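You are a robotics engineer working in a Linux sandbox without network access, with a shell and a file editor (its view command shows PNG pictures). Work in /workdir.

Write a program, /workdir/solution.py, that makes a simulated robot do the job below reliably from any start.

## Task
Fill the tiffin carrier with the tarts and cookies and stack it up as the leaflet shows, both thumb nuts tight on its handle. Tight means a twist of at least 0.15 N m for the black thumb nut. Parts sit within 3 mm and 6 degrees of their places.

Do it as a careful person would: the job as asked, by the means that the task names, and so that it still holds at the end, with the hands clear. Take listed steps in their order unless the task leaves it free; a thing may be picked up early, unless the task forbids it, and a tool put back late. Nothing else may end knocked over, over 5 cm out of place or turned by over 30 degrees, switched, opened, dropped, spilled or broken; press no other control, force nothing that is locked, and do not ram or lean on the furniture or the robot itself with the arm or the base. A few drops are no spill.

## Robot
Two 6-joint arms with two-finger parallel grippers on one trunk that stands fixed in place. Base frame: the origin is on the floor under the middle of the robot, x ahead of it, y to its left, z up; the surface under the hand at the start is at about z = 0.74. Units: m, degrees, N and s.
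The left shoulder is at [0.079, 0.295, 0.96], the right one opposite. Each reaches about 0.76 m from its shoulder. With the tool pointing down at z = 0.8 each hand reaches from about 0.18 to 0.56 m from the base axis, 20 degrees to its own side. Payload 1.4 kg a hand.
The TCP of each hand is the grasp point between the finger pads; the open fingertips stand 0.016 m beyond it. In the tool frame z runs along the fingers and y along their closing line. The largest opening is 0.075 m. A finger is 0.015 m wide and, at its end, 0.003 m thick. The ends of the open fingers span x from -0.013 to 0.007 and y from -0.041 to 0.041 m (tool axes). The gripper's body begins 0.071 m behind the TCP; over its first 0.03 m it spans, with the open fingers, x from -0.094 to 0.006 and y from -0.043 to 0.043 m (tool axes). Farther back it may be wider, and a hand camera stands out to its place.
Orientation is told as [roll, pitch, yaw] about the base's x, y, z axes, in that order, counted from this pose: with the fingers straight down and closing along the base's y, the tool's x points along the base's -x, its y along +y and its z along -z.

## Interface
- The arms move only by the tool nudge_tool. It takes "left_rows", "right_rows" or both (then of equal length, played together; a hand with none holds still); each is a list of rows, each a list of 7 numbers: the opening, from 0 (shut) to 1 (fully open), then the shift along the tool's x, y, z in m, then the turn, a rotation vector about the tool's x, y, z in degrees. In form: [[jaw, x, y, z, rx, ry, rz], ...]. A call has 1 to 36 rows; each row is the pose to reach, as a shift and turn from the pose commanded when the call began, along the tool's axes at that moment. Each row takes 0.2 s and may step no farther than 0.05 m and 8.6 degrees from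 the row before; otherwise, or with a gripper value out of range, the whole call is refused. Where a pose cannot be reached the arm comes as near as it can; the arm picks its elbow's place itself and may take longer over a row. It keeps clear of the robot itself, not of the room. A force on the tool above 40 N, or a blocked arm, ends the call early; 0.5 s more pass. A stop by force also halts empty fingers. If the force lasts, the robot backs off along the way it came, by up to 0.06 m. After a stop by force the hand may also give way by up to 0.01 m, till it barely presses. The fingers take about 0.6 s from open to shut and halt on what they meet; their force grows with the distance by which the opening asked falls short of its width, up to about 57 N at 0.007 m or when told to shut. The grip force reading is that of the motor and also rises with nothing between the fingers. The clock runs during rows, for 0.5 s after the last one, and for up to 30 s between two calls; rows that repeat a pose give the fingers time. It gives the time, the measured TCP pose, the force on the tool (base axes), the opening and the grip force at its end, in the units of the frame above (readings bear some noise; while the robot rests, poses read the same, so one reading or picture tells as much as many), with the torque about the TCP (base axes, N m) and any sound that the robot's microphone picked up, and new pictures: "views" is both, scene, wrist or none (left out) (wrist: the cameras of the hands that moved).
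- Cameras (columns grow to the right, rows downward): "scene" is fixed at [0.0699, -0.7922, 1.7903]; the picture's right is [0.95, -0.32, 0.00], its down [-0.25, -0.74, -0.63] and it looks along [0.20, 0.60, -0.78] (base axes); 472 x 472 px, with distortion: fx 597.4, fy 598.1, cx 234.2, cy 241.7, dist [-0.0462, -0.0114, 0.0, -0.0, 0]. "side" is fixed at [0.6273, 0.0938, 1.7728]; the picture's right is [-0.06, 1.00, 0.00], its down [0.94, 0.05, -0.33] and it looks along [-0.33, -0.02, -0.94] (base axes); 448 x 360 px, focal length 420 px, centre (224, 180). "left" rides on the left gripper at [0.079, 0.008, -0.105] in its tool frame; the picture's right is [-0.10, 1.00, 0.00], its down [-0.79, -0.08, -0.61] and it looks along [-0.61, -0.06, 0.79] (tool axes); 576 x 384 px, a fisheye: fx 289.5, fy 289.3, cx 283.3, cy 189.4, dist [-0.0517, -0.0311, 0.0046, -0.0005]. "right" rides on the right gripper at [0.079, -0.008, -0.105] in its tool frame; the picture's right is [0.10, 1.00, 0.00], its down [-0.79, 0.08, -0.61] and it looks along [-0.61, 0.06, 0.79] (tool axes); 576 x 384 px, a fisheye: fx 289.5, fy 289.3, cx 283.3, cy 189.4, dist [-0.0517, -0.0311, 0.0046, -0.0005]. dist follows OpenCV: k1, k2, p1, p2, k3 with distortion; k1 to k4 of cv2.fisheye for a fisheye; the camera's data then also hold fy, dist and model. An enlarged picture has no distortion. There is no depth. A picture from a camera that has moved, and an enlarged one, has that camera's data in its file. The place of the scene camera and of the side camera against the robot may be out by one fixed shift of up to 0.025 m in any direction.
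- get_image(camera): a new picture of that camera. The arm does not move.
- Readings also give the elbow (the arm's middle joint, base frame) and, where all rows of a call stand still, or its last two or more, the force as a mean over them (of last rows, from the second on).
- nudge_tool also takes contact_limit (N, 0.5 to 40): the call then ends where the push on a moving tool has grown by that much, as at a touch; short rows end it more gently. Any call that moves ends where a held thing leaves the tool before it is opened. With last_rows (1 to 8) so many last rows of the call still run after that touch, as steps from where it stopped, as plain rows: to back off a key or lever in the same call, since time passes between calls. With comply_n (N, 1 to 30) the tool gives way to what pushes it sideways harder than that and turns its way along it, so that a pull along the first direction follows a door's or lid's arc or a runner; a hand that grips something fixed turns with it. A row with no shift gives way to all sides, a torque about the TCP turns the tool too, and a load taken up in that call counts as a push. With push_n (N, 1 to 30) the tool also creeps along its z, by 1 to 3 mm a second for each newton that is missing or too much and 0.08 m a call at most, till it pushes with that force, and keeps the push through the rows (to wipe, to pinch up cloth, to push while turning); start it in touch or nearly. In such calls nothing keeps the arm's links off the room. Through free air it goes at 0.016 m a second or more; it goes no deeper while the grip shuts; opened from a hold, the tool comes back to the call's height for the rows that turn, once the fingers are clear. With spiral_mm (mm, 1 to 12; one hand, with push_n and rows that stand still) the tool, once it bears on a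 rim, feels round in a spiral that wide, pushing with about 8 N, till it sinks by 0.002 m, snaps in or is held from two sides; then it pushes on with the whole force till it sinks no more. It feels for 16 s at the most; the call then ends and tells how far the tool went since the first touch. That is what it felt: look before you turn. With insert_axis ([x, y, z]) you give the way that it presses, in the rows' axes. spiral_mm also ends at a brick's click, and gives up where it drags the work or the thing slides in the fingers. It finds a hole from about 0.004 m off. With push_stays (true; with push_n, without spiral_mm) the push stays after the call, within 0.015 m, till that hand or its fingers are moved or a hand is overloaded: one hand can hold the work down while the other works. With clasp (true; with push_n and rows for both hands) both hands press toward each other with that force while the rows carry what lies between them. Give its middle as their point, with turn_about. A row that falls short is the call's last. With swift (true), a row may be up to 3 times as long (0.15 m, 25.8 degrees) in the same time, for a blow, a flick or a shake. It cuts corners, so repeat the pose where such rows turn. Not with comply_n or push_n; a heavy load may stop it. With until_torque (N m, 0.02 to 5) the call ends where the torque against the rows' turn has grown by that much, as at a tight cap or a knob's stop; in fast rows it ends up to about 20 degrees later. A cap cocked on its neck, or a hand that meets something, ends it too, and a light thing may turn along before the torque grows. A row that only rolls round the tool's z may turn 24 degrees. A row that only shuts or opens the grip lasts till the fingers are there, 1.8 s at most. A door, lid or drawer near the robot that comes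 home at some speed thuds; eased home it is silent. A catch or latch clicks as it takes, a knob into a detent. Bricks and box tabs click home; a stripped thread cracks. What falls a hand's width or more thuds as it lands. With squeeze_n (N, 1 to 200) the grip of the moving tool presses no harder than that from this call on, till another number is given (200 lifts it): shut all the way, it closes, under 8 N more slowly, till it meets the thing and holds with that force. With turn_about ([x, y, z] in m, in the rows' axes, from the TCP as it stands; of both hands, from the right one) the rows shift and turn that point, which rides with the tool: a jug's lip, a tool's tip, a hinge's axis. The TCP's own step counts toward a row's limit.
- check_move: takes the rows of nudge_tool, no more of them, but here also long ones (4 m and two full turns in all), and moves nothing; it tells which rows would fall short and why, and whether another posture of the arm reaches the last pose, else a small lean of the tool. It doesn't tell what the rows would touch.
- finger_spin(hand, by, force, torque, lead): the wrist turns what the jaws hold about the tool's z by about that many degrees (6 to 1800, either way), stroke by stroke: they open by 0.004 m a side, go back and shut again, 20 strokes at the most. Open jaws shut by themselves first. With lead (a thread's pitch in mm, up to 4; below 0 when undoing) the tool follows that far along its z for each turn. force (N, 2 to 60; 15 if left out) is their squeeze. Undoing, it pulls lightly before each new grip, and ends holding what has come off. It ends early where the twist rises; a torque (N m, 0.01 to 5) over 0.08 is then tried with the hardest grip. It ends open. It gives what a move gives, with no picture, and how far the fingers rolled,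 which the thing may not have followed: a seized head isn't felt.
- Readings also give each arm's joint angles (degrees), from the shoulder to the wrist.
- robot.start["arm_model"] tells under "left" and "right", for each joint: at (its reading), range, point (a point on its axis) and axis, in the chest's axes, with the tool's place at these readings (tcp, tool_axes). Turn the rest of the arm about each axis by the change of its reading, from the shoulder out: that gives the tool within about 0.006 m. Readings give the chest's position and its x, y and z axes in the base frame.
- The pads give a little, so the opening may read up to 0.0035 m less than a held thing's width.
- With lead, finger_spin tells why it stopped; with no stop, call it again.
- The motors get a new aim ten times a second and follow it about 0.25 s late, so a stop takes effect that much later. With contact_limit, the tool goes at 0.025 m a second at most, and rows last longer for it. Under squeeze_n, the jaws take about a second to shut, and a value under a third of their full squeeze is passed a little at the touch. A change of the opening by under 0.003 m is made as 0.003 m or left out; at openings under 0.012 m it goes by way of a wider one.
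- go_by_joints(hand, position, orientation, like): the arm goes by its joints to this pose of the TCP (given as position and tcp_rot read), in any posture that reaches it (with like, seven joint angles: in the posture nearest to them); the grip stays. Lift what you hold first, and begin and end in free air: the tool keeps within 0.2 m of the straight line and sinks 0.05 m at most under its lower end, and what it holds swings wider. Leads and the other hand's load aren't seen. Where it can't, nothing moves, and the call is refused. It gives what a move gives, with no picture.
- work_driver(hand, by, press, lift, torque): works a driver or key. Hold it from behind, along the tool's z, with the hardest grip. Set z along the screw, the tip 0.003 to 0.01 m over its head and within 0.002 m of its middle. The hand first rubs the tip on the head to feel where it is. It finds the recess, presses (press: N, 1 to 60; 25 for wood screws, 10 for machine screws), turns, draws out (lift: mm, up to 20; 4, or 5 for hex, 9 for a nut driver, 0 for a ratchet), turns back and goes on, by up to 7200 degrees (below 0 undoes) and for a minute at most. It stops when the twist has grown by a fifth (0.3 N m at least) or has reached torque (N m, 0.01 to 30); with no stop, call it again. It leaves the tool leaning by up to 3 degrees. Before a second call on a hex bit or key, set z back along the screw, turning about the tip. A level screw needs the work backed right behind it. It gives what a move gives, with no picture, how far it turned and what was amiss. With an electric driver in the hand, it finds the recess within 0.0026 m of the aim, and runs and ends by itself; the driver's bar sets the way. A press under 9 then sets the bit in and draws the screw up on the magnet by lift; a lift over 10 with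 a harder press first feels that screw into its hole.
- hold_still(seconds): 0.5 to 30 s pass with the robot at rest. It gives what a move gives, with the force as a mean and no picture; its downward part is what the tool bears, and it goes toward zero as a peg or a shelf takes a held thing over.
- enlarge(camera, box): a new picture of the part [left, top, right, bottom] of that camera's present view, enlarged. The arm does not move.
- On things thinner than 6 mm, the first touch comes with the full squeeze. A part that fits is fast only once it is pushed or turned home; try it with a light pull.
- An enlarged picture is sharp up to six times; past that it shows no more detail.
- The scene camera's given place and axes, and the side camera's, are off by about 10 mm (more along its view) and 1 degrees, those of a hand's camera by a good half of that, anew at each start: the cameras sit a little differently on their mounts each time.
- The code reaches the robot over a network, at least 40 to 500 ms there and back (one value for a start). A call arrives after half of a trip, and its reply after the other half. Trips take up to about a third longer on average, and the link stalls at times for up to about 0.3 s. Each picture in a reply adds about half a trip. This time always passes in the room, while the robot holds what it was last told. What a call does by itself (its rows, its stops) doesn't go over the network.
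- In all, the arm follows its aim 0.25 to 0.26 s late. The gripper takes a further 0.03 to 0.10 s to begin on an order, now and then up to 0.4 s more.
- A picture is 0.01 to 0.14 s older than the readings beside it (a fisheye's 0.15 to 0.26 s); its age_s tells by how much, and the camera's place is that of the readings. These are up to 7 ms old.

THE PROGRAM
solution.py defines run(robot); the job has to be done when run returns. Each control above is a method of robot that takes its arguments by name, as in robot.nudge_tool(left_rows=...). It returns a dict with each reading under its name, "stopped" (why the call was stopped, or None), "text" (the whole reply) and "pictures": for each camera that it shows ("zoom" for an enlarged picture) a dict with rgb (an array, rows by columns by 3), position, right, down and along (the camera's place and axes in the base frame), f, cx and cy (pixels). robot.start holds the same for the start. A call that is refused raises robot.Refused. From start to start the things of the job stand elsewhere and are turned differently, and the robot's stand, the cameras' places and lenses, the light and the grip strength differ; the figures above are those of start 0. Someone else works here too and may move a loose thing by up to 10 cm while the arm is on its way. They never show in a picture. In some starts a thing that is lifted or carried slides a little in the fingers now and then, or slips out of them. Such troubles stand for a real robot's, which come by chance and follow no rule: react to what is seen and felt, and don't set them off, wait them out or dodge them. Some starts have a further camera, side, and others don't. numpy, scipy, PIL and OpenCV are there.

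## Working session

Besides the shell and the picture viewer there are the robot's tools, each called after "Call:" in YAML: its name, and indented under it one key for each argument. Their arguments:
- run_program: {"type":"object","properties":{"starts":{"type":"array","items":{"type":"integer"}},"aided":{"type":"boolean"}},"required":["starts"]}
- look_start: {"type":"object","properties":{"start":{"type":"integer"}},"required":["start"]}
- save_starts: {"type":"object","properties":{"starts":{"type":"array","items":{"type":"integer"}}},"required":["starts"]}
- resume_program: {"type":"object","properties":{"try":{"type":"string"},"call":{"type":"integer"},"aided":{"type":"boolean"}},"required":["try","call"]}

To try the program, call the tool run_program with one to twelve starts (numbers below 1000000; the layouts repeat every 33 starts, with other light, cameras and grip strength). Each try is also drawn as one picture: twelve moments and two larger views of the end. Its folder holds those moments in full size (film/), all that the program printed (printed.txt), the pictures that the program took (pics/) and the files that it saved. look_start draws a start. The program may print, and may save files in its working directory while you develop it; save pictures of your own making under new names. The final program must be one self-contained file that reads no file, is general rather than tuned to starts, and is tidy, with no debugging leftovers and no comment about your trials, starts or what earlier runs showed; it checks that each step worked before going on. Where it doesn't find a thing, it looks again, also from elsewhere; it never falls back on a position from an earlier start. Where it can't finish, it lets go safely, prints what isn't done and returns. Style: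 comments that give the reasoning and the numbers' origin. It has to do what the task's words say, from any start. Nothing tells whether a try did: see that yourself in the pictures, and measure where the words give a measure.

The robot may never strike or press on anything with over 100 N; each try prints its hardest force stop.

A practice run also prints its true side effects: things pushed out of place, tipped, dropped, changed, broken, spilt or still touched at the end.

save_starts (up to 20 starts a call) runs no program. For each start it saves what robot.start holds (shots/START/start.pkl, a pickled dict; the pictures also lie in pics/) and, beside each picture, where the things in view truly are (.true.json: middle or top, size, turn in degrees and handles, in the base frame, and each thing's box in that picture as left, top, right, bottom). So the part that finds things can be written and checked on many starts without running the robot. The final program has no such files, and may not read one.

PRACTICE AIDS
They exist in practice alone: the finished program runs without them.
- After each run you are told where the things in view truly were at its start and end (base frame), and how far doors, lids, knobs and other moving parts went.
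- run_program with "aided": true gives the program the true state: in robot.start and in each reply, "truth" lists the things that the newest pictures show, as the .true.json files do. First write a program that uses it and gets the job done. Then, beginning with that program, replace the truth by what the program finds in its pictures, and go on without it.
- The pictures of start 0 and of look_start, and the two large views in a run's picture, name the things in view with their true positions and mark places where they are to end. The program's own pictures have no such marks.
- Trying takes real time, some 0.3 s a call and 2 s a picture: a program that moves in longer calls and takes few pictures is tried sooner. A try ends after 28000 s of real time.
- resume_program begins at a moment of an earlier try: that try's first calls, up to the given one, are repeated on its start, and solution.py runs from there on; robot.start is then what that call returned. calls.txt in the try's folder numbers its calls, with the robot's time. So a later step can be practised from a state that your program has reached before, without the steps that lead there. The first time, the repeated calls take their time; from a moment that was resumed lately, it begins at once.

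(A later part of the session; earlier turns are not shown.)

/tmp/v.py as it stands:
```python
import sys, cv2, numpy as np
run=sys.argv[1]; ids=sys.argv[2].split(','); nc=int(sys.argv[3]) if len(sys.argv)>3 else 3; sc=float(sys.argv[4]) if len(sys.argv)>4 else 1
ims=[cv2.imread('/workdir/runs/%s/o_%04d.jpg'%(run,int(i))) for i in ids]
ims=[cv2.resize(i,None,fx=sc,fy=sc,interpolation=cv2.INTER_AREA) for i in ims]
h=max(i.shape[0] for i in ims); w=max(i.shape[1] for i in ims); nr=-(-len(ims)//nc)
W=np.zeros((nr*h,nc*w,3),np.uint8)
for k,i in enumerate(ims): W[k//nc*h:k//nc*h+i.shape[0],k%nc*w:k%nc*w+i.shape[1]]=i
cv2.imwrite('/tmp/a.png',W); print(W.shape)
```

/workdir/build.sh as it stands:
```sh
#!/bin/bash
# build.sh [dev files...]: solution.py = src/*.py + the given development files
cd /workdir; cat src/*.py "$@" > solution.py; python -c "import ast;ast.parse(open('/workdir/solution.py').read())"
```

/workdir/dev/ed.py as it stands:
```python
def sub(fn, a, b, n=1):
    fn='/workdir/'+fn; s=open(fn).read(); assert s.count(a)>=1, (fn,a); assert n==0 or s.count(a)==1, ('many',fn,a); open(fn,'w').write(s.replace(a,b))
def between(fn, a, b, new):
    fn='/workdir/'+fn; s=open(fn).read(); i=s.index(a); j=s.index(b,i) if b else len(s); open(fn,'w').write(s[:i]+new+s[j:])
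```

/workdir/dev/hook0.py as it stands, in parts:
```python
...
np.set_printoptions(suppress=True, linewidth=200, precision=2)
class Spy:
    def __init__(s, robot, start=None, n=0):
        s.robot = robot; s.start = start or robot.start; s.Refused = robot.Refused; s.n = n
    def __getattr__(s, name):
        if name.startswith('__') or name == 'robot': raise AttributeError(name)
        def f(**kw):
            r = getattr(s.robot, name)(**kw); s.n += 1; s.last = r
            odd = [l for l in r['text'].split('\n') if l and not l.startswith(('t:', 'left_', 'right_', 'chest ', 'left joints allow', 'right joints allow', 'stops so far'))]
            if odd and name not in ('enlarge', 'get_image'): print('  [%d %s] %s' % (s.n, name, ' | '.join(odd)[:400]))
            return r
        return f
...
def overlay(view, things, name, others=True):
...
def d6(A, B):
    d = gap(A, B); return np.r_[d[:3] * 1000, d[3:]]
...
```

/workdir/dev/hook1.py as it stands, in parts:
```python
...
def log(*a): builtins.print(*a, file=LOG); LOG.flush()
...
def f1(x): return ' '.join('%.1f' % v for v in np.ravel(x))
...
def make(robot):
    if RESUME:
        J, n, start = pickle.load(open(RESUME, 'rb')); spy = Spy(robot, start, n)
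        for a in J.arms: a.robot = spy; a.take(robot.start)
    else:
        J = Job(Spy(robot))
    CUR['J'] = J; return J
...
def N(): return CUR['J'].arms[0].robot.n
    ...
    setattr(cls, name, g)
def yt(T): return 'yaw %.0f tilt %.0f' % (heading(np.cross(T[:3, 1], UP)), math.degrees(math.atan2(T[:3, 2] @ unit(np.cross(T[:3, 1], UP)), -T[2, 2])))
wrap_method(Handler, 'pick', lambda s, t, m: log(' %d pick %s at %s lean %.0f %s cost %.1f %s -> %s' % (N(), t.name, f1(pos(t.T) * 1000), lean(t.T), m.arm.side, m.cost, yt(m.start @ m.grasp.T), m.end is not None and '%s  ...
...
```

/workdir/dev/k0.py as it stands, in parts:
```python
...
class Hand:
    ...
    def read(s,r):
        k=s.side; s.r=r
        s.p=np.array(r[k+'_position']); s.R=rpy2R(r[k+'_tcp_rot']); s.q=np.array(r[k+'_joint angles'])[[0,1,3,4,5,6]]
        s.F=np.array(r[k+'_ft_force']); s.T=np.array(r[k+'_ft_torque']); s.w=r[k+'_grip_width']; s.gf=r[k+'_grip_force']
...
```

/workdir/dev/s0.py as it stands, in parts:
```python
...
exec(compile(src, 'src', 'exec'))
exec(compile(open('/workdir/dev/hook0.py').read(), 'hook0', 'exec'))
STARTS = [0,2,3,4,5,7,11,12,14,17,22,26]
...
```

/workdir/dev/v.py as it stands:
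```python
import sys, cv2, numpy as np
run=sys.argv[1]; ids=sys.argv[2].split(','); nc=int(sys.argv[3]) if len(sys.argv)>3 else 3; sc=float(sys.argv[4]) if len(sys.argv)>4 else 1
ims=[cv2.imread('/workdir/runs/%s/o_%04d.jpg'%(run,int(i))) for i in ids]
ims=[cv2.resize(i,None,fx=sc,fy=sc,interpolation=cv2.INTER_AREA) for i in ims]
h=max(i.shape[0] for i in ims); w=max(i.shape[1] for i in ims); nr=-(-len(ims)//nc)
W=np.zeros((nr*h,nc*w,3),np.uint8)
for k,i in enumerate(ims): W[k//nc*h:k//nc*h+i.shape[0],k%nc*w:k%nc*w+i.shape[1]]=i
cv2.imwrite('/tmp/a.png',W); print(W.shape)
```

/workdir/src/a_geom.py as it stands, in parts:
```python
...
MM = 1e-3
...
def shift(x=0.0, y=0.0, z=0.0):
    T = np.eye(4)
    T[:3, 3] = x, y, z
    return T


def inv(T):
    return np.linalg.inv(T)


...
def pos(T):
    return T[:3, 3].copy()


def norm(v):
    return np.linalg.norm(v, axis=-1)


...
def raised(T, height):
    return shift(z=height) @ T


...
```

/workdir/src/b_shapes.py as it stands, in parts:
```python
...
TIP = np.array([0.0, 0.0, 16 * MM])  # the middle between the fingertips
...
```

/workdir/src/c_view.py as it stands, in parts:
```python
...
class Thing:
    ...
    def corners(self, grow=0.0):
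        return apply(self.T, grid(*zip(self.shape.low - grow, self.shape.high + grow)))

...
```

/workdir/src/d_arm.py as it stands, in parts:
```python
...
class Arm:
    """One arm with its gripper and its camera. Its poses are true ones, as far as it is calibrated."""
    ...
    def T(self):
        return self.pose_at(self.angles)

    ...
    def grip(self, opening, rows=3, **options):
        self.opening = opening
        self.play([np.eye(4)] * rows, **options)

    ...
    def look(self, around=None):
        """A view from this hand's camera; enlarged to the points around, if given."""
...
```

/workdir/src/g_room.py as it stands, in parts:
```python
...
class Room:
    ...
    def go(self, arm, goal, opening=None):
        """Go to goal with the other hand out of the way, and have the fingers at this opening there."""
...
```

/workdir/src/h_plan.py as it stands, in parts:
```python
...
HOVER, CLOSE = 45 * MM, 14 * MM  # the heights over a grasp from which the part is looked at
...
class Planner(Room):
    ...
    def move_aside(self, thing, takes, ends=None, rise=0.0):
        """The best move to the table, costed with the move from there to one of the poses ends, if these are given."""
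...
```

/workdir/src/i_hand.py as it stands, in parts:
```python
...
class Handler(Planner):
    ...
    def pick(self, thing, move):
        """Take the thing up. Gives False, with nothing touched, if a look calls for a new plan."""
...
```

```bash
cd /workdir; awk '/put_in/{n++} n>=1&&n<=3' runs/032_start1/log.txt | cut -c1-150
```

```text
===== put_in ['pineapple'] 65
 65 pick pineapple at 623.3 -91.7 740.0 lean 0 right cost 5.1 yaw 4 tilt 30 -> 437.4 120.6 755.1 lean 1 yaw 43 tilt 30
   68 examine pineapple doubt 0.02 -> pineapple lean 1 score 0.64 lead 0.22 d 0.7 -2.8 0.6 (0.4s)
 68 pick pineapple at 624.1 -94.4 740.6 lean 1 right cost 4.6 yaw 5 tilt 31 -> 437.4 120.6 755.1 lean 1 yaw 43 tilt 30
   70 fit pineapple 0.66 d -0.4 0.1 0.2 0.3 -0.1 0.0
   76 fit pineapple 0.59 d 0.2 -0.9 0.1 0.2 0.0 -0.0
   79 fit pineapple 0.67 d -0.9 0.4 0.4 0.2 0.1 0.0
   80 grip 0.0 -> 28.1 F 0.1
   82 fit pineapple 0.74 d 0.3 -0.4 0.8 0.0 -0.2 0.1
      in hand -0.2 0.4 -1.6 0.0 0.1 -0.1
   84 fit base 0.71 d 0.0 -1.4 1.3 0.7 0.4 0.5
   84 fit pineapple 0.80 d -1.1 -0.1 -0.6 -0.2 0.8 -0.1
        vs truth 1.3 0.5 -1.5 along 1.8
      in hand 0.6 0.8 -1.1 0.0 0.1 -0.1
   88 fit base 0.69 d -0.6 0.1 -0.1 0.8 0.3 0.4
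   88 fit pineapple 0.78 d -0.3 -0.3 0.8 0.6 -0.2 0.4
        vs truth 1.3 0.4 -0.9 along 1.5
      in hand 0.2 0.8 -1.4 0.0 0.1 -0.1
   92 fit base 0.66 d 0.1 -0.1 -0.2 0.8 0.2 -0.1
   92 fit pineapple 0.74 d -0.2 0.7 -0.2 2.0 -1.1 -0.1
        vs truth 1.5 1.1 -0.8 along 2.0
      in hand 0.4 1.2 -1.3 0.0 0.1 -0.1
   before release
   95 fit base 0.71 d 0.4 -0.5 0.1 0.9 0.3 -0.3
   95 fit pineapple 0.72 d 0.5 0.3 0.3 1.6 -1.1 -0.1
        vs truth 1.4 1.8 -0.9 along 2.4
      in hand 0.1 1.0 -1.5 0.0 0.1 -0.1
      rel 22.4 -22.2 12.3
   96 grip 35.4 -> 35.3 F 0.1
   opened
   97 fit base 0.65 d 0.1 0.0 -0.2 0.8 0.2 0.2
   97 fit pineapple 0.64 d -1.3 -2.2 -0.1 0.0 -0.0 0.0
        vs truth 0.0 -0.4 -0.4 along -0.1
      rel 19.9 -21.2 11.8
   98 grip 35.4 -> 35.3 F 0.0
   100 fit base 0.75 d -0.7 1.0 0.5 0.7 0.4 -0.2
   100 fit pineapple 0.72 d -2.1 -0.9 -0.1 0.0 0.0 -0.0
        vs truth -0.1 -0.1 -0.4 along 0.2
===== put_in ['pineapple'] 100
 100 pick pineapple at 537.9 -37.2 740.0 lean 0 left cost 5.5 yaw -49 tilt 30 -> 432.2 75.3 756.4 lean 1 yaw -55 tilt 30
   105 examine pineapple doubt 0.02 -> pineapple lean 1 score 0.58 lead 0.20 d -0.8 -4.4 5.1 (0.4s)
 105 pick pineapple at 537.1 -41.8 745.1 lean 1 left cost 5.2 yaw -50 tilt 31 -> 432.2 75.3 756.4 lean 1 yaw -55 tilt 30
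   107 fit pineapple 0.64 d -0.3 0.4 0.8 -0.3 -0.1 -0.0
   110 fit pineapple 0.61 d 0.7 0.0 0.2 -0.3 -0.0 -0.0
   113 fit pineapple 0.63 d -0.6 -1.0 0.3 -0.6 -0.3 0.0
   114 grip 0.0 -> 26.6 F 1.5
   116 fit pineapple 0.72 d 0.8 0.1 0.3 -0.7 -0.0 -0.3
      in hand 1.5 -0.3 1.3 -0.1 -0.3 0.1
   118 fit base 0.66 d 1.6 -1.1 -0.8 -0.8 0.1 -0.6
   118 fit pineapple 0.69 d -0.7 -0.1 -0.4 -0.2 0.8 0.2
        vs truth -0.1 -0.8 -0.6 along 0.9
      in hand 2.0 -0.6 1.5 -0.1 -0.3 0.1
   122 fit base 0.65 d 0.2 0.7 0.1 -0.5 0.1 0.0
   122 fit pineapple 0.61 d 0.3 0.2 0.9 -0.0 -1.0 -1.1
        vs truth 0.2 -1.3 -0.2 along 1.2
      in hand 1.3 -0.3 1.1 -0.1 -0.3 0.1
   before release
   126 fit base 0.64 d -0.5 -0.4 0.1 -0.5 0.1 -0.0
   126 fit pineapple 0.59 d -0.8 -0.4 -0.0 0.8 1.0 -0.2
        vs truth 0.1 -2.1 -0.4 along 1.8
      in hand 1.4 -0.9 1.1 -0.1 -0.3 0.1
      rel -22.7 -22.7 12.8
   127 grip 35.4 -> 35.6 F 0.1
   opened
   128 fit base 0.64 d 0.4 0.5 -0.1 -0.5 0.1 0.0
   128 fit pineapple 0.48 d -0.2 1.8 -0.0 -0.0 0.0 -0.0
        vs truth -0.4 -0.7 -0.3 along 0.5
      rel -21.6 -22.0 11.8
   129 grip 35.4 -> 35.6 F 0.0
   131 fit base 0.68 d 0.3 -0.5 -0.2 -0.6 0.1 -0.0
   131 fit pineapple 0.68 d -0.3 1.5 -0.1 -0.0 0.0 -0.0
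        vs truth -0.9 0.5 -0.4 along -0.4
===== put_in ['pineapple'] 131
 131 pick pineapple at 547.5 30.2 740.0 lean 0 right cost 5.8 yaw 41 tilt 30 -> 394.4 123.9 755.7 lean 1 yaw 125 tilt 30
   135 examine pineapple doubt 0.03 -> pineapple lean 1 score 0.66 lead 0.24 d 0.6 -1.9 0.8 (0.4s)
 135 pick pineapple at 548.1 28.5 740.8 lean 1 right cost 5.5 yaw 41 tilt 31 -> 394.4 123.9 755.7 lean 1 yaw 125 tilt 30
   137 fit pineapple 0.66 d -0.3 0.3 0.4 0.4 0.1 0.0
   141 fit pineapple 0.61 d -0.3 -0.7 0.0 0.2 0.2 0.0
   147 fit pineapple 0.64 d -0.0 0.7 0.3 0.1 -0.2 -0.0
   148 grip 0.0 -> 26.6 F 1.7
   150 fit pineapple 0.68 d 0.2 -0.8 0.6 0.6 -0.3 0.1
      in hand 2.0 0.5 1.2 0.3 0.1 -0.2
   152 fit base 0.72 d -3.1 -0.4 0.0 0.6 0.9 0.5
   152 fit pineapple 0.79 d -1.1 -1.4 -1.0 -1.3 -0.3 -0.1
        vs truth 0.0 1.6 -1.2 along 1.7
      in hand 2.8 2.3 1.6 0.3 0.1 -0.2
   157 fit base 0.74 d -0.5 0.1 -0.1 0.7 0.8 0.1
   157 fit pineapple 0.77 d 0.7 0.2 1.9 0.2 0.7 -0.2
        vs truth 0.7 1.2 0.1 along 0.5
      in hand 1.5 1.6 0.9 0.3 0.1 -0.2
   161 fit base 0.73 d 0.1 -0.1 0.2 0.7 0.9 -0.0
   161 fit pineapple 0.72 d 0.4 -0.5 0.7 1.3 -0.3 -0.2
        vs truth 0.1 1.7 0.1 along 1.1
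      in hand 1.4 1.8 0.8 0.3 0.1 -0.2
   before release
   164 fit base 0.57 d 0.7 -0.2 -0.9 0.7 0.2 -2.6
   164 fit pineapple 0.69 d -0.0 1.1 -0.8 2.1 0.2 -0.3
        vs truth -1.3 3.5 -0.3 along 3.4
      in hand 1.8 1.6 1.0 0.3 0.1 -0.2
      rel 20.9 23.4 13.1
   165 grip 35.4 -> 35.6 F 0.0
   opened
   166 fit base 0.74 d -0.6 -0.0 1.0 0.8 0.8 2.8
   166 fit pineapple 0.70 d 1.1 -2.2 -0.0 -0.0 0.0 -0.0
        vs truth 0.5 0.7 -0.3 along 0.4
      rel 20.0 20.6 11.4
   167 grip 35.4 -> 35.6 F 0.0
   169 fit base 0.74 d 0.0 0.2 -0.1 0.6 0.9 -0.3
   169 fit pineapple 0.76 d 1.6 -2.3 -0.1 0.0 0.1 0.0
        vs truth 0.7 0.6 -0.4 along 0.3
```

```bash
cd /workdir; sed -n '413,443p;478,505p;573,587p' runs/032_start1/log.txt | cut -c1-170; python dev/v.py 032_start1 358,362,366,368,371,376,403,494 4 0.65
```

```text
 355 pick chocolate at 342.5 -244.2 740.0 lean 0 left cost 3.5 yaw -60 tilt 40 -> 433.1 75.7 785.5 lean 1 yaw -50 tilt 39
   360 examine chocolate doubt 0.04 -> chocolate lean 158 score 0.51 lead 0.07 d 0.4 -10.7 3.6 (0.4s)
   364 examine chocolate doubt 0.04 -> chocolate lean 1 score 0.84 lead 0.04 d -3.6 -2.5 1.7 (0.3s)
   366 examine chocolate doubt 0.04 -> chocolate lean 1 score 0.83 lead 0.11 d -0.1 -2.7 1.8 (0.4s)
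 366 pick chocolate at 342.3 -246.9 741.8 lean 1 left cost 3.5 yaw -60 tilt 40 -> 433.1 75.7 785.5 lean 1 yaw -50 tilt 39
   370 fit chocolate 0.30 d 2.2 -8.1 -0.4 0.3 -0.1 -0.0  FAILED
 371 pick chocolate at 342.3 -246.9 741.8 lean 0 left cost 3.2 yaw -60 tilt 40 -> 433.1 75.7 785.5 lean 1 yaw -50 tilt 39
   373 examine chocolate doubt 0.00 -> chocolate lean 80 score 0.53 lead 0.00 d -2.0 -2.5 8.1 (0.4s)
   377 examine chocolate doubt 0.00 -> chocolate lean 1 score 0.82 lead 0.03 d -3.3 0.3 -0.1 (0.3s)
   379 examine chocolate doubt 0.00 -> chocolate lean 1 score 0.84 lead 0.11 d 0.2 0.2 -0.3 (0.4s)
 379 pick chocolate at 342.6 -246.7 741.6 lean 1 left cost 3.5 yaw -60 tilt 40 -> 433.1 75.7 785.5 lean 1 yaw -50 tilt 39
   383 fit chocolate 0.31 d 1.9 -9.0 0.3 -0.1 -0.1 0.0  FAILED
 384 pick chocolate at 342.6 -246.7 741.6 lean 0 left cost 3.2 yaw -60 tilt 40 -> 433.1 75.7 785.5 lean 1 yaw -50 tilt 39
   386 examine chocolate doubt 0.00 -> chocolate lean 157 score 0.50 lead 0.03 d 1.3 -8.1 1.2 (0.4s)
   390 examine chocolate doubt 0.00 -> chocolate lean 1 score 0.82 lead 0.04 d -3.7 0.5 0.3 (0.3s)
   392 examine chocolate doubt 0.00 -> chocolate lean 1 score 0.84 lead 0.12 d 0.1 0.1 0.2 (0.4s)
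 392 pick chocolate at 342.7 -246.6 741.7 lean 1 left cost 3.5 yaw -60 tilt 40 -> 433.1 75.7 785.5 lean 1 yaw -50 tilt 39
   396 fit chocolate 0.32 d -0.5 -5.7 1.8 0.5 0.3 0.0  FAILED
 397 pick chocolate at 342.7 -246.6 741.7 lean 0 left cost 3.2 yaw -60 tilt 40 -> 433.1 75.7 785.5 lean 1 yaw -50 tilt 39
   399 examine chocolate doubt 0.00 -> chocolate lean 159 score 0.52 lead 0.07 d 0.5 -8.0 1.4 (0.4s)
   403 examine chocolate doubt 0.00 -> chocolate lean 176 score 0.79 lead 0.13 d -3.8 -0.2 4.3 (0.3s)
 403 pick chocolate at 339.1 -247.5 766.2 lean 176 left cost 34.8 yaw -32 tilt 53 -> 548.0 58.1 754.1 lean 88 yaw 90 tilt -37
   407 fit chocolate 0.38 d 3.3 -0.7 -0.9 -3.2 -1.9 -0.1
   410 fit chocolate 0.44 d 4.3 -3.7 0.2 -4.0 -0.8 -0.2
   416 fit chocolate 0.40 d 8.8 -8.8 -0.1 -0.6 -0.2 -0.0
   417 grip 0.0 -> 28.4 F 0.8
   419 fit chocolate 0.42 d -4.0 -4.5 -5.1 1.8 0.1 0.2
      in hand 4.5 -2.5 19.4 -0.6 -1.7 -1.8
   422 fit chocolate 0.48 d -1.9 3.8 -3.4 -3.0 -0.3 0.1
      in hand 0.6 -0.7 17.3 -0.6 -1.7 -1.8
   425 grip 35.4 -> 35.3 F 0.1
 462 pick chocolate at 193.1 -112.5 740.0 lean 0 left cost 7.6 yaw -29 tilt -10 -> 393.6 125.4 785.7 lean 0 yaw -35 tilt -10
   464 examine chocolate doubt 0.06 -> chocolate lean 2 score 0.76 lead 0.18 d -1.3 -2.4 6.9 (0.4s)
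 464 pick chocolate at 191.9 -115.2 746.9 lean 2 left cost 8.4 yaw 1 tilt -19 -> 348.5 30.1 742.2 lean 12 yaw -75 tilt -8
   466 fit chocolate 0.78 d -1.0 2.1 0.3 -0.3 -0.1 -0.0
   470 fit chocolate 0.84 d 0.2 -0.1 0.2 -0.3 -0.2 0.0
   474 fit chocolate 0.82 d -0.4 -0.3 -0.2 -0.4 -0.4 0.0
   475 grip 0.0 -> 24.1 F 4.4
   477 fit chocolate 0.86 d -0.2 -0.2 1.7 -0.4 0.2 0.1
      in hand -0.7 -0.4 -0.5 0.2 -0.2 -0.1
   479 fit chocolate 0.86 d 1.2 -0.2 1.4 -0.6 0.2 0.2
      in hand -1.5 0.7 -0.9 0.2 -0.2 -0.1
   483 grip 35.4 -> 35.3 F 0.1
 484 pick chocolate at 348.5 30.1 742.2 lean 12 right cost 6.3 yaw 86 tilt 29 -> 393.6 125.4 785.7 lean 0 yaw 124 tilt 40
   487 examine chocolate doubt 0.00 -> chocolate lean 2 score 0.40 lead 0.03 d 2.7 12.3 -7.3 (0.4s)
   490 examine chocolate doubt 0.00 -> chocolate lean 25 score 0.36 lead 0.05 d 2.6 0.1 -3.6 (0.4s)
   492 examine chocolate doubt 0.00 -> chocolate lean 156 score 0.34 lead 0.01 d 1.2 -1.5 -3.1 (0.3s)
 492 pick chocolate at 350.8 44.7 734.7 lean 2 left cost 10.3 yaw -105 tilt -12 -> 393.6 125.4 785.7 lean 0 yaw -36 tilt -10
   494 fit chocolate 0.25 d 0.0 0.2 2.0 -0.1 0.2 0.0  FAILED
 495 pick chocolate at 350.8 44.7 734.7 lean 0 left cost 10.3 yaw -105 tilt -10 -> 393.6 125.4 785.7 lean 0 yaw -36 tilt -10
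   497 examine chocolate doubt 0.00 -> chocolate lean 25 score 0.38 lead 0.03 d 1.1 -12.2 12.0 (0.4s)
   500 examine chocolate doubt 0.00 -> chocolate lean 26 score 0.33 lead 0.01 d 0.5 -11.5 4.2 (0.4s)
   504 examine chocolate doubt 0.00 -> chocolate lean 4 score 0.41 lead 0.01 d -3.2 -10.9 1.6 (0.4s)
 504 pick chocolate at 347.0 34.3 736.4 lean 4 left cost 7.3 yaw -88 tilt 7 -> 393.6 125.4 785.7 lean 0 yaw -65 tilt 11
   508 fit chocolate 0.37 d 4.9 -9.2 -2.4 0.1 -0.7 -0.0
   512 fit chocolate 0.42 d -0.1 -1.2 0.1 -0.1 -0.0 0.0
   518 fit chocolate 0.51 d -6.7 -2.4 -0.8 0.2 -0.0 0.0
   519 grip 0.0 -> 21.2 F 1.4
   521 fit chocolate 0.60 d -1.3 2.2 2.1 0.2 0.0 0.2
===== review [] 567
   571 fit base 0.71 d 0.9 0.2 0.2 -0.0 0.2 -0.8
   571 examine chocolate doubt 0.00 -> chocolate lean 1 score 0.70 lead 0.08 d 0.6 -0.0 -2.6 (0.3s)
   571 fit chocolate 0.70 d -1.2 1.0 -0.1 -0.0 -0.0 -0.0
        vs truth 0.5 -0.6 -0.4 along 0.7
   571 examine chocolate doubt 0.00 -> chocolate lean 172 score 0.76 lead 0.04 d -0.6 -2.0 -1.6 (0.3s)
   571 fit chocolate 0.83 d -0.0 0.2 0.5 -0.4 -0.1 -0.0
        vs truth 1.1 -1.7 -2.5 along 2.9
   571 examine chocolate doubt 0.00 -> chocolate lean 1 score 0.76 lead 0.02 d -1.5 -2.1 -1.5 (0.3s)
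   571 fit chocolate 0.74 d -0.8 0.2 -0.1 -0.0 -0.1 -0.0
        vs truth 0.5 -1.1 -0.4 along 0.6
   571 examine chocolate doubt 0.00 -> chocolate lean 155 score 0.49 lead 0.03 d -0.7 7.4 -3.2 (0.3s)
   571 fit chocolate 0.57 d 0.0 -0.1 -0.8 0.4 -0.5 0.3
        vs truth 5.0 1.8 -5.3 along 5.9
   filling -21.4 -21.8 42.0  off: -22.9 23.5 61.0 | 20.2 -20.3 42.0 | 32.2 27.1 57.3[ WARN:0@0.007] global loadsave.cpp:275 findDecoder imread_('/workdir/runs/032_start1/o_0358.jpg'): can't open/read file: check file path/integrity
[ WARN:0@0.007] global loadsave.cpp:275 findDecoder imread_('/workdir/runs/032_start1/o_0362.jpg'): can't open/read file: check file path/integrity
[ WARN:0@0.010] global loadsave.cpp:275 findDecoder imread_('/workdir/runs/032_start1/o_0368.jpg'): can't open/read file: check file path/integrity
[ WARN:0@0.010] global loadsave.cpp:275 findDecoder imread_('/workdir/runs/032_start1/o_0371.jpg'): can't open/read file: check file path/integrity
[ WARN:0@0.010] global loadsave.cpp:275 findDecoder imread_('/workdir/runs/032_start1/o_0376.jpg'): can't open/read file: check file path/integrity
Traceback (most recent call last):
  File "/workdir/dev/v.py", line 4, in <module>
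    ims=[cv2.resize(i,None,fx=sc,fy=sc,interpolation=cv2.INTER_AREA) for i in ims]
         ~~~~~~~~~~^^^^^^^^^^^^^^^^^^^^^^^^^^^^^^^^^^^^^^^^^^^^^^^^^
cv2.error: OpenCV(4.12.0) /io/opencv/modules/imgproc/src/resize.cpp:4208: error: (-215:Assertion failed) !ssize.empty() in function 'resize'
```

```bash
cd /workdir; python dev/v.py 032_start1 360,364,366,370,403,416,479,487,490,492,518,571 4 0.65
```

```text
(1122, 1496, 3)
```

View /tmp/a.png

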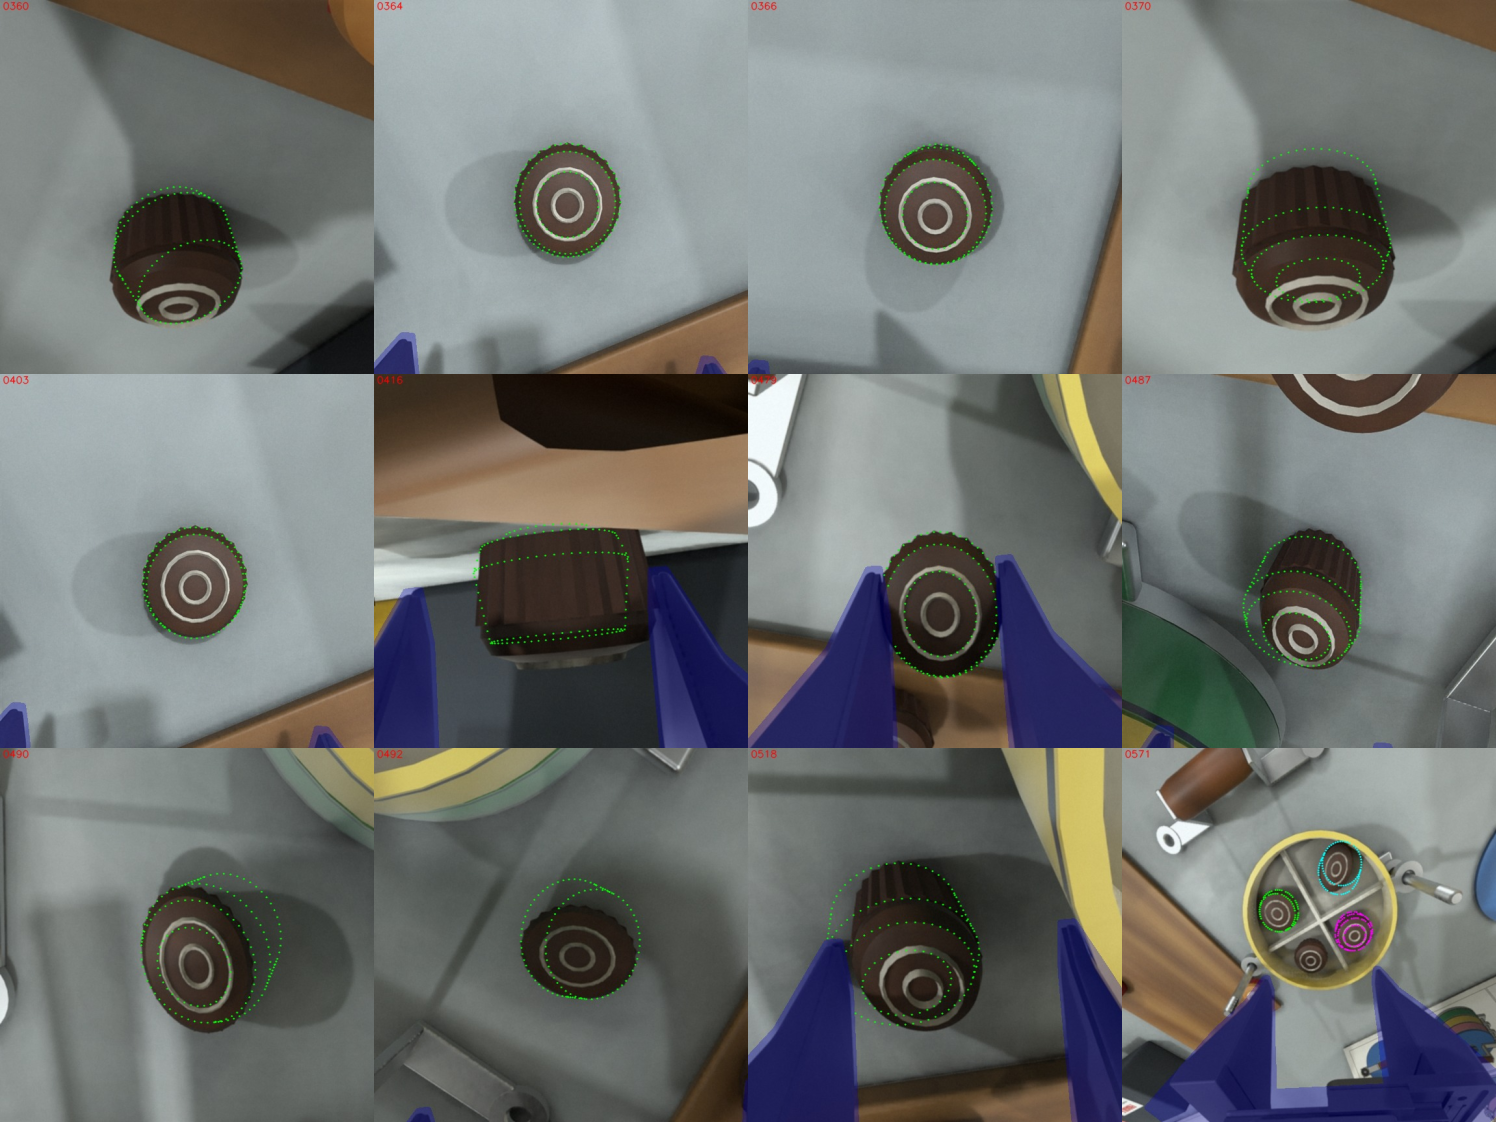

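```bash
cd /workdir; for d in runs/024_* runs/025_*; do echo $d $(stat -c %y $d/pics/$(ls $d/pics | head -1) | cut -c12-19) $(stat -c %y $d/film.png | cut -c12-19) $(stat -c %y $d/solution.py | cut -c12-19); done; cd runs/032_start1; for n in 0033 0100 0205 0279 0403 0571; do stat -c "%n %y" o_$n.jpg 2>/dev/null| cut -c1-32; done; ls pics | grep -c png; sed -n '474,485p' calls.txt
```

```text
runs/024_start0 00:00:00 00:00:00 18:38:50
runs/024_start11 00:00:00 00:00:00 18:39:03
runs/024_start12 00:00:00 00:00:00 18:39:19
runs/024_start14 00:00:00 00:00:00 18:39:02
runs/024_start17 00:00:00 00:00:00 18:39:04
runs/024_start2 00:00:00 00:00:00 18:38:50
runs/024_start22 00:00:00 00:00:00 18:39:17
runs/024_start26 00:00:00 00:00:00 18:39:03
runs/024_start3 00:00:00 00:00:00 18:38:49
runs/024_start4 00:00:00 00:00:00 18:38:50
runs/024_start5 00:00:00 00:00:00 18:39:17
runs/024_start7 00:00:00 00:00:00 18:39:19
runs/025_start0 00:00:00 00:00:00 19:13:49
runs/025_start11 00:00:00 00:00:00 19:13:37
runs/025_start17 00:00:00 00:00:00 19:13:36
runs/025_start19 00:00:00 00:00:00 19:13:36
runs/025_start2 00:00:00 00:00:00 19:13:36
runs/025_start22 00:00:00 00:00:00 19:13:50
runs/025_start5 00:00:00 00:00:00 19:13:50
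runs/025_start7 00:00:00 00:00:00 19:13:50
o_0033.jpg 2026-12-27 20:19:33.7
o_0100.jpg 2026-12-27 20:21:07.5
o_0205.jpg 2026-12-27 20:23:54.6
o_0279.jpg 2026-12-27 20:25:47.3
o_0403.jpg 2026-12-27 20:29:07.3
o_0571.jpg 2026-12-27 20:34:16.9
302
474 1295.2 s enlarge
475 1298.2 s nudge_tool
476 1300.5 s nudge_tool
477 1300.7 s enlarge
478 1306.5 s nudge_tool
479 1306.7 s enlarge
480 1310.8 s nudge_tool
481 1313.5 s nudge_tool
482 1316.8 s nudge_tool
483 1318.3 s nudge_tool
484 1322.2 s nudge_tool
485 1330.9 s nudge_tool
```

```bash
cd /workdir; ls runs/032_start1/ck*|head -3; grep -A12 "grip 0.0" runs/032_start1/log.txt | grep -m40 "grip 0.0\|vs truth" | awk '/grip/{printf "\n%s ", $0} /truth/{printf " | %s", $NF}' ; python - <<'EOF'
exec(open('/workdir/dev/ed.py').read())
sub('dev/hook0.py','''            odd =''','''            if name == 'nudge_tool':
                for q in ('left', 'right'):
                    if q + '_rows' in kw: CALLS.write('%d %s rows %d pos %s rot %s F %s w %.1f gf %.1f %s\\n' % (s.n, q, len(kw[q + '_rows']), r[q + '_position'], r[q + '_tcp_rot'], r[q + '_ft_force'], r[q + '_grip_width'] * 1000, r[q + '_grip_force'], {k: v for k, v in kw.items() if 'rows' not in k} or '')); CALLS.flush()
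            odd =''')
sub('dev/hook0.py','''class Spy:''','''CALLS = open('calls.log', 'w') if 'STARTS' not in globals() and 'Fake' not in globals() and 'src' not in globals() else None
class Spy:''')
sub('dev/hook1.py','''def yt(T)''','''_follow = Arm.follow
def follow(a, path, *p, **k):
    r = _follow(a, path, *p, **k); d = d6(path[-1] @ shift(*TIP), a.T @ shift(*TIP))
    CALLS.write('      follow %s off %s\\n' % ('shake' if k.get('shake') else '', f1(d))); return r
Arm.follow = follow
def yt(T)''')
EOF
cat > dev/x18.py <<'EOF'
RESUME = '/workdir/runs/032_start1/ck_0030.pkl'
def run(robot):
    J = make(robot)
    def width(arm, t, tag):
        v = arm.look(t.corners(12 * MM)); overlay(v, [t], '%04d' % N()); log('   look', tag, N(), 'w', arm.width * 1000)
    def take(xy, pred=lambda m: True):
        t = min(J.loose, key=lambda t: norm(pos(t.T)[:2] - xy)); t.examined = True
        m = [m for m in J.takes(t, t.T) if pred(m)][0]; assert J.pick(t, m); return t, m.arm, m
    # A: as it went before
    t = min(J.loose, key=lambda t: norm(pos(t.T)[:2] - [.193, -.112])); t.examined = True; t.T[2, 3] += .005
    takes = [m for m in J.takes(t, t.T) if m.arm.side == 'left']; m = J.move_aside(t, takes); J.pick(t, m); arm = m.arm
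    J.go(arm, raised(m.end, HOVER) @ inv(arm.held)); goal = m.end @ inv(arm.held)
    for h in (10, 6, 3, 0):
        arm.follow([raised(goal, h * MM)], pace=.01, rest=0, shake=True); width(arm, t, 'h%d' % h)
    arm.load = None; arm.grip(arm.grasp.parting); width(arm, t, 'open'); arm.follow([raised(arm.T, HOVER)]); t.T = m.end; width(arm, t, 'up')
    # B: press others straight down
    for xy, press in (((.555, -.18), 4), ((.538, -.037), 8), ((.623, -.09), 12)):
        t, arm, m = take(np.array(xy), lambda m: m.arm.side == 'right'); low = raised(arm.T, -HOVER); log('PRESS', t.name, press)
        arm.follow([raised(low, -press * MM)], pace=.005, rest=2); width(arm, t, 'pressed'); arm.load = None
        arm.grip(arm.grasp.parting); arm.follow([raised(arm.T, HOVER)]); t.T = m.start; width(arm, t, 'up')
EOF
./build.sh dev/hook0.py dev/hook1.py dev/x18.py
```

```text
runs/032_start1/ck_0030.pkl
runs/032_start1/ck_0065.pkl
runs/032_start1/ck_0100.pkl

   37 grip 0.0 -> 2.5 F 57.1 
   80 grip 0.0 -> 28.1 F 0.1  | 1.8 | 1.5
   114 grip 0.0 -> 26.6 F 1.5  | 0.9 | 1.2
   148 grip 0.0 -> 26.6 F 1.7  | 1.7 | 0.5
   179 grip 0.0 -> 24.1 F 5.4  | 1.9 | 0.7
   221 grip 0.0 -> 24.5 F 3.8  | 0.8 | 1.2 | -0.6
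   252 grip 0.0 -> 27.0 F 1.3  | 1.3 | 1.7 | 1.3
   281 grip 0.0 -> 2.2 F 57.1 
   332 grip 0.0 -> 25.6 F 3.0  | 0.8 | 0.3
   417 grip 0.0 -> 28.4 F 0.8 
   445 grip 0.0 -> 23.8 F 4.8  | 1.1 | 3.2
   475 grip 0.0 -> 24.1 F 4.4 
   519 grip 0.0 -> 21.2 F 1.4  | 10.9 | 10.0
   551 grip 0.0 -> 27.4 F 1.8  | 1.9 | 2.4
   649 grip 0.0 -> 25.6 F 2.6  | 0.3 | 0.8 | -0.2
```

Call:
resume_program:
  try: "032_start1"
  call: 30

```text
start 1: the program ran to its end; ended at 253 s after 79 calls; force stops 0; side effects: none; picture: runs/033_start1/film.png
truly, at the start (base frame, m): tiffin carrier base middle [0.414, 0.1, 0.803], turned -95.0 degrees; green tiffin tier middle [0.261, 0.447, 0.755], turned 89.0 degrees; baked pineapple tart middle [0.625, -0.089, 0.751], turned 69.0 degrees; baked pineapple tart middle [0.548, 0.031, 0.751], turned 16.0 degrees; baked pineapple tart middle [0.539, -0.036, 0.751], turned -165.0 degrees; baked pineapple tart middle [0.454, -0.167, 0.759], turned 131.0 degrees; yellow tiffin tier middle [0.304, 0.275, 0.755], turned 6.0 degrees; chocolate tart middle [0.199, -0.117, 0.751], turned 159.0 degrees; chocolate tart middle [0.348, -0.245, 0.751], turned -47.0 degrees; chocolate tart middle [0.347, -0.036, 0.759], turned -97.0 degrees; chocolate tart middle [0.557, -0.178, 0.751], turned 80.0 degrees; pink tiffin tier middle [0.498, 0.415, 0.755], turned -2.0 degrees; cashew cookie middle [0.341, -0.159, 0.759], turned -115.0 degrees; cashew cookie middle [0.445, -0.017, 0.759], turned 178.0 degrees; cashew cookie middle [0.23, -0.247, 0.751], turned -28.0 degrees; cashew cookie middle [0.275, -0.132, 0.759], turned -56.0 degrees
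truly, at the end (base frame, m): tiffin carrier base middle [0.414, 0.1, 0.803], turned -95.0 degrees; green tiffin tier middle [0.261, 0.447, 0.755], turned 89.0 degrees; baked pineapple tart middle [0.628, -0.088, 0.751], turned 68.0 degrees; baked pineapple tart middle [0.548, 0.031, 0.751], turned 16.0 degrees; baked pineapple tart middle [0.54, -0.036, 0.751], turned -165.0 degrees; baked pineapple tart middle [0.454, -0.167, 0.759], turned 131.0 degrees; yellow tiffin tier middle [0.304, 0.275, 0.755], turned 6.0 degrees; chocolate tart middle [0.257, 0.029, 0.751], turned 114.0 degrees; chocolate tart middle [0.348, -0.245, 0.751], turned -47.0 degrees; chocolate tart middle [0.347, -0.036, 0.759], turned -97.0 degrees; chocolate tart middle [0.557, -0.178, 0.751], turned 81.0 degrees; pink tiffin tier middle [0.498, 0.415, 0.755], turned -2.0 degrees; cashew cookie middle [0.341, -0.159, 0.759], turned -115.0 degrees; cashew cookie middle [0.445, -0.017, 0.759], turned 178.0 degrees; cashew cookie middle [0.23, -0.247, 0.751], turned -28.0 degrees; cashew cookie middle [0.275, -0.132, 0.759], turned -56.0 degrees
```

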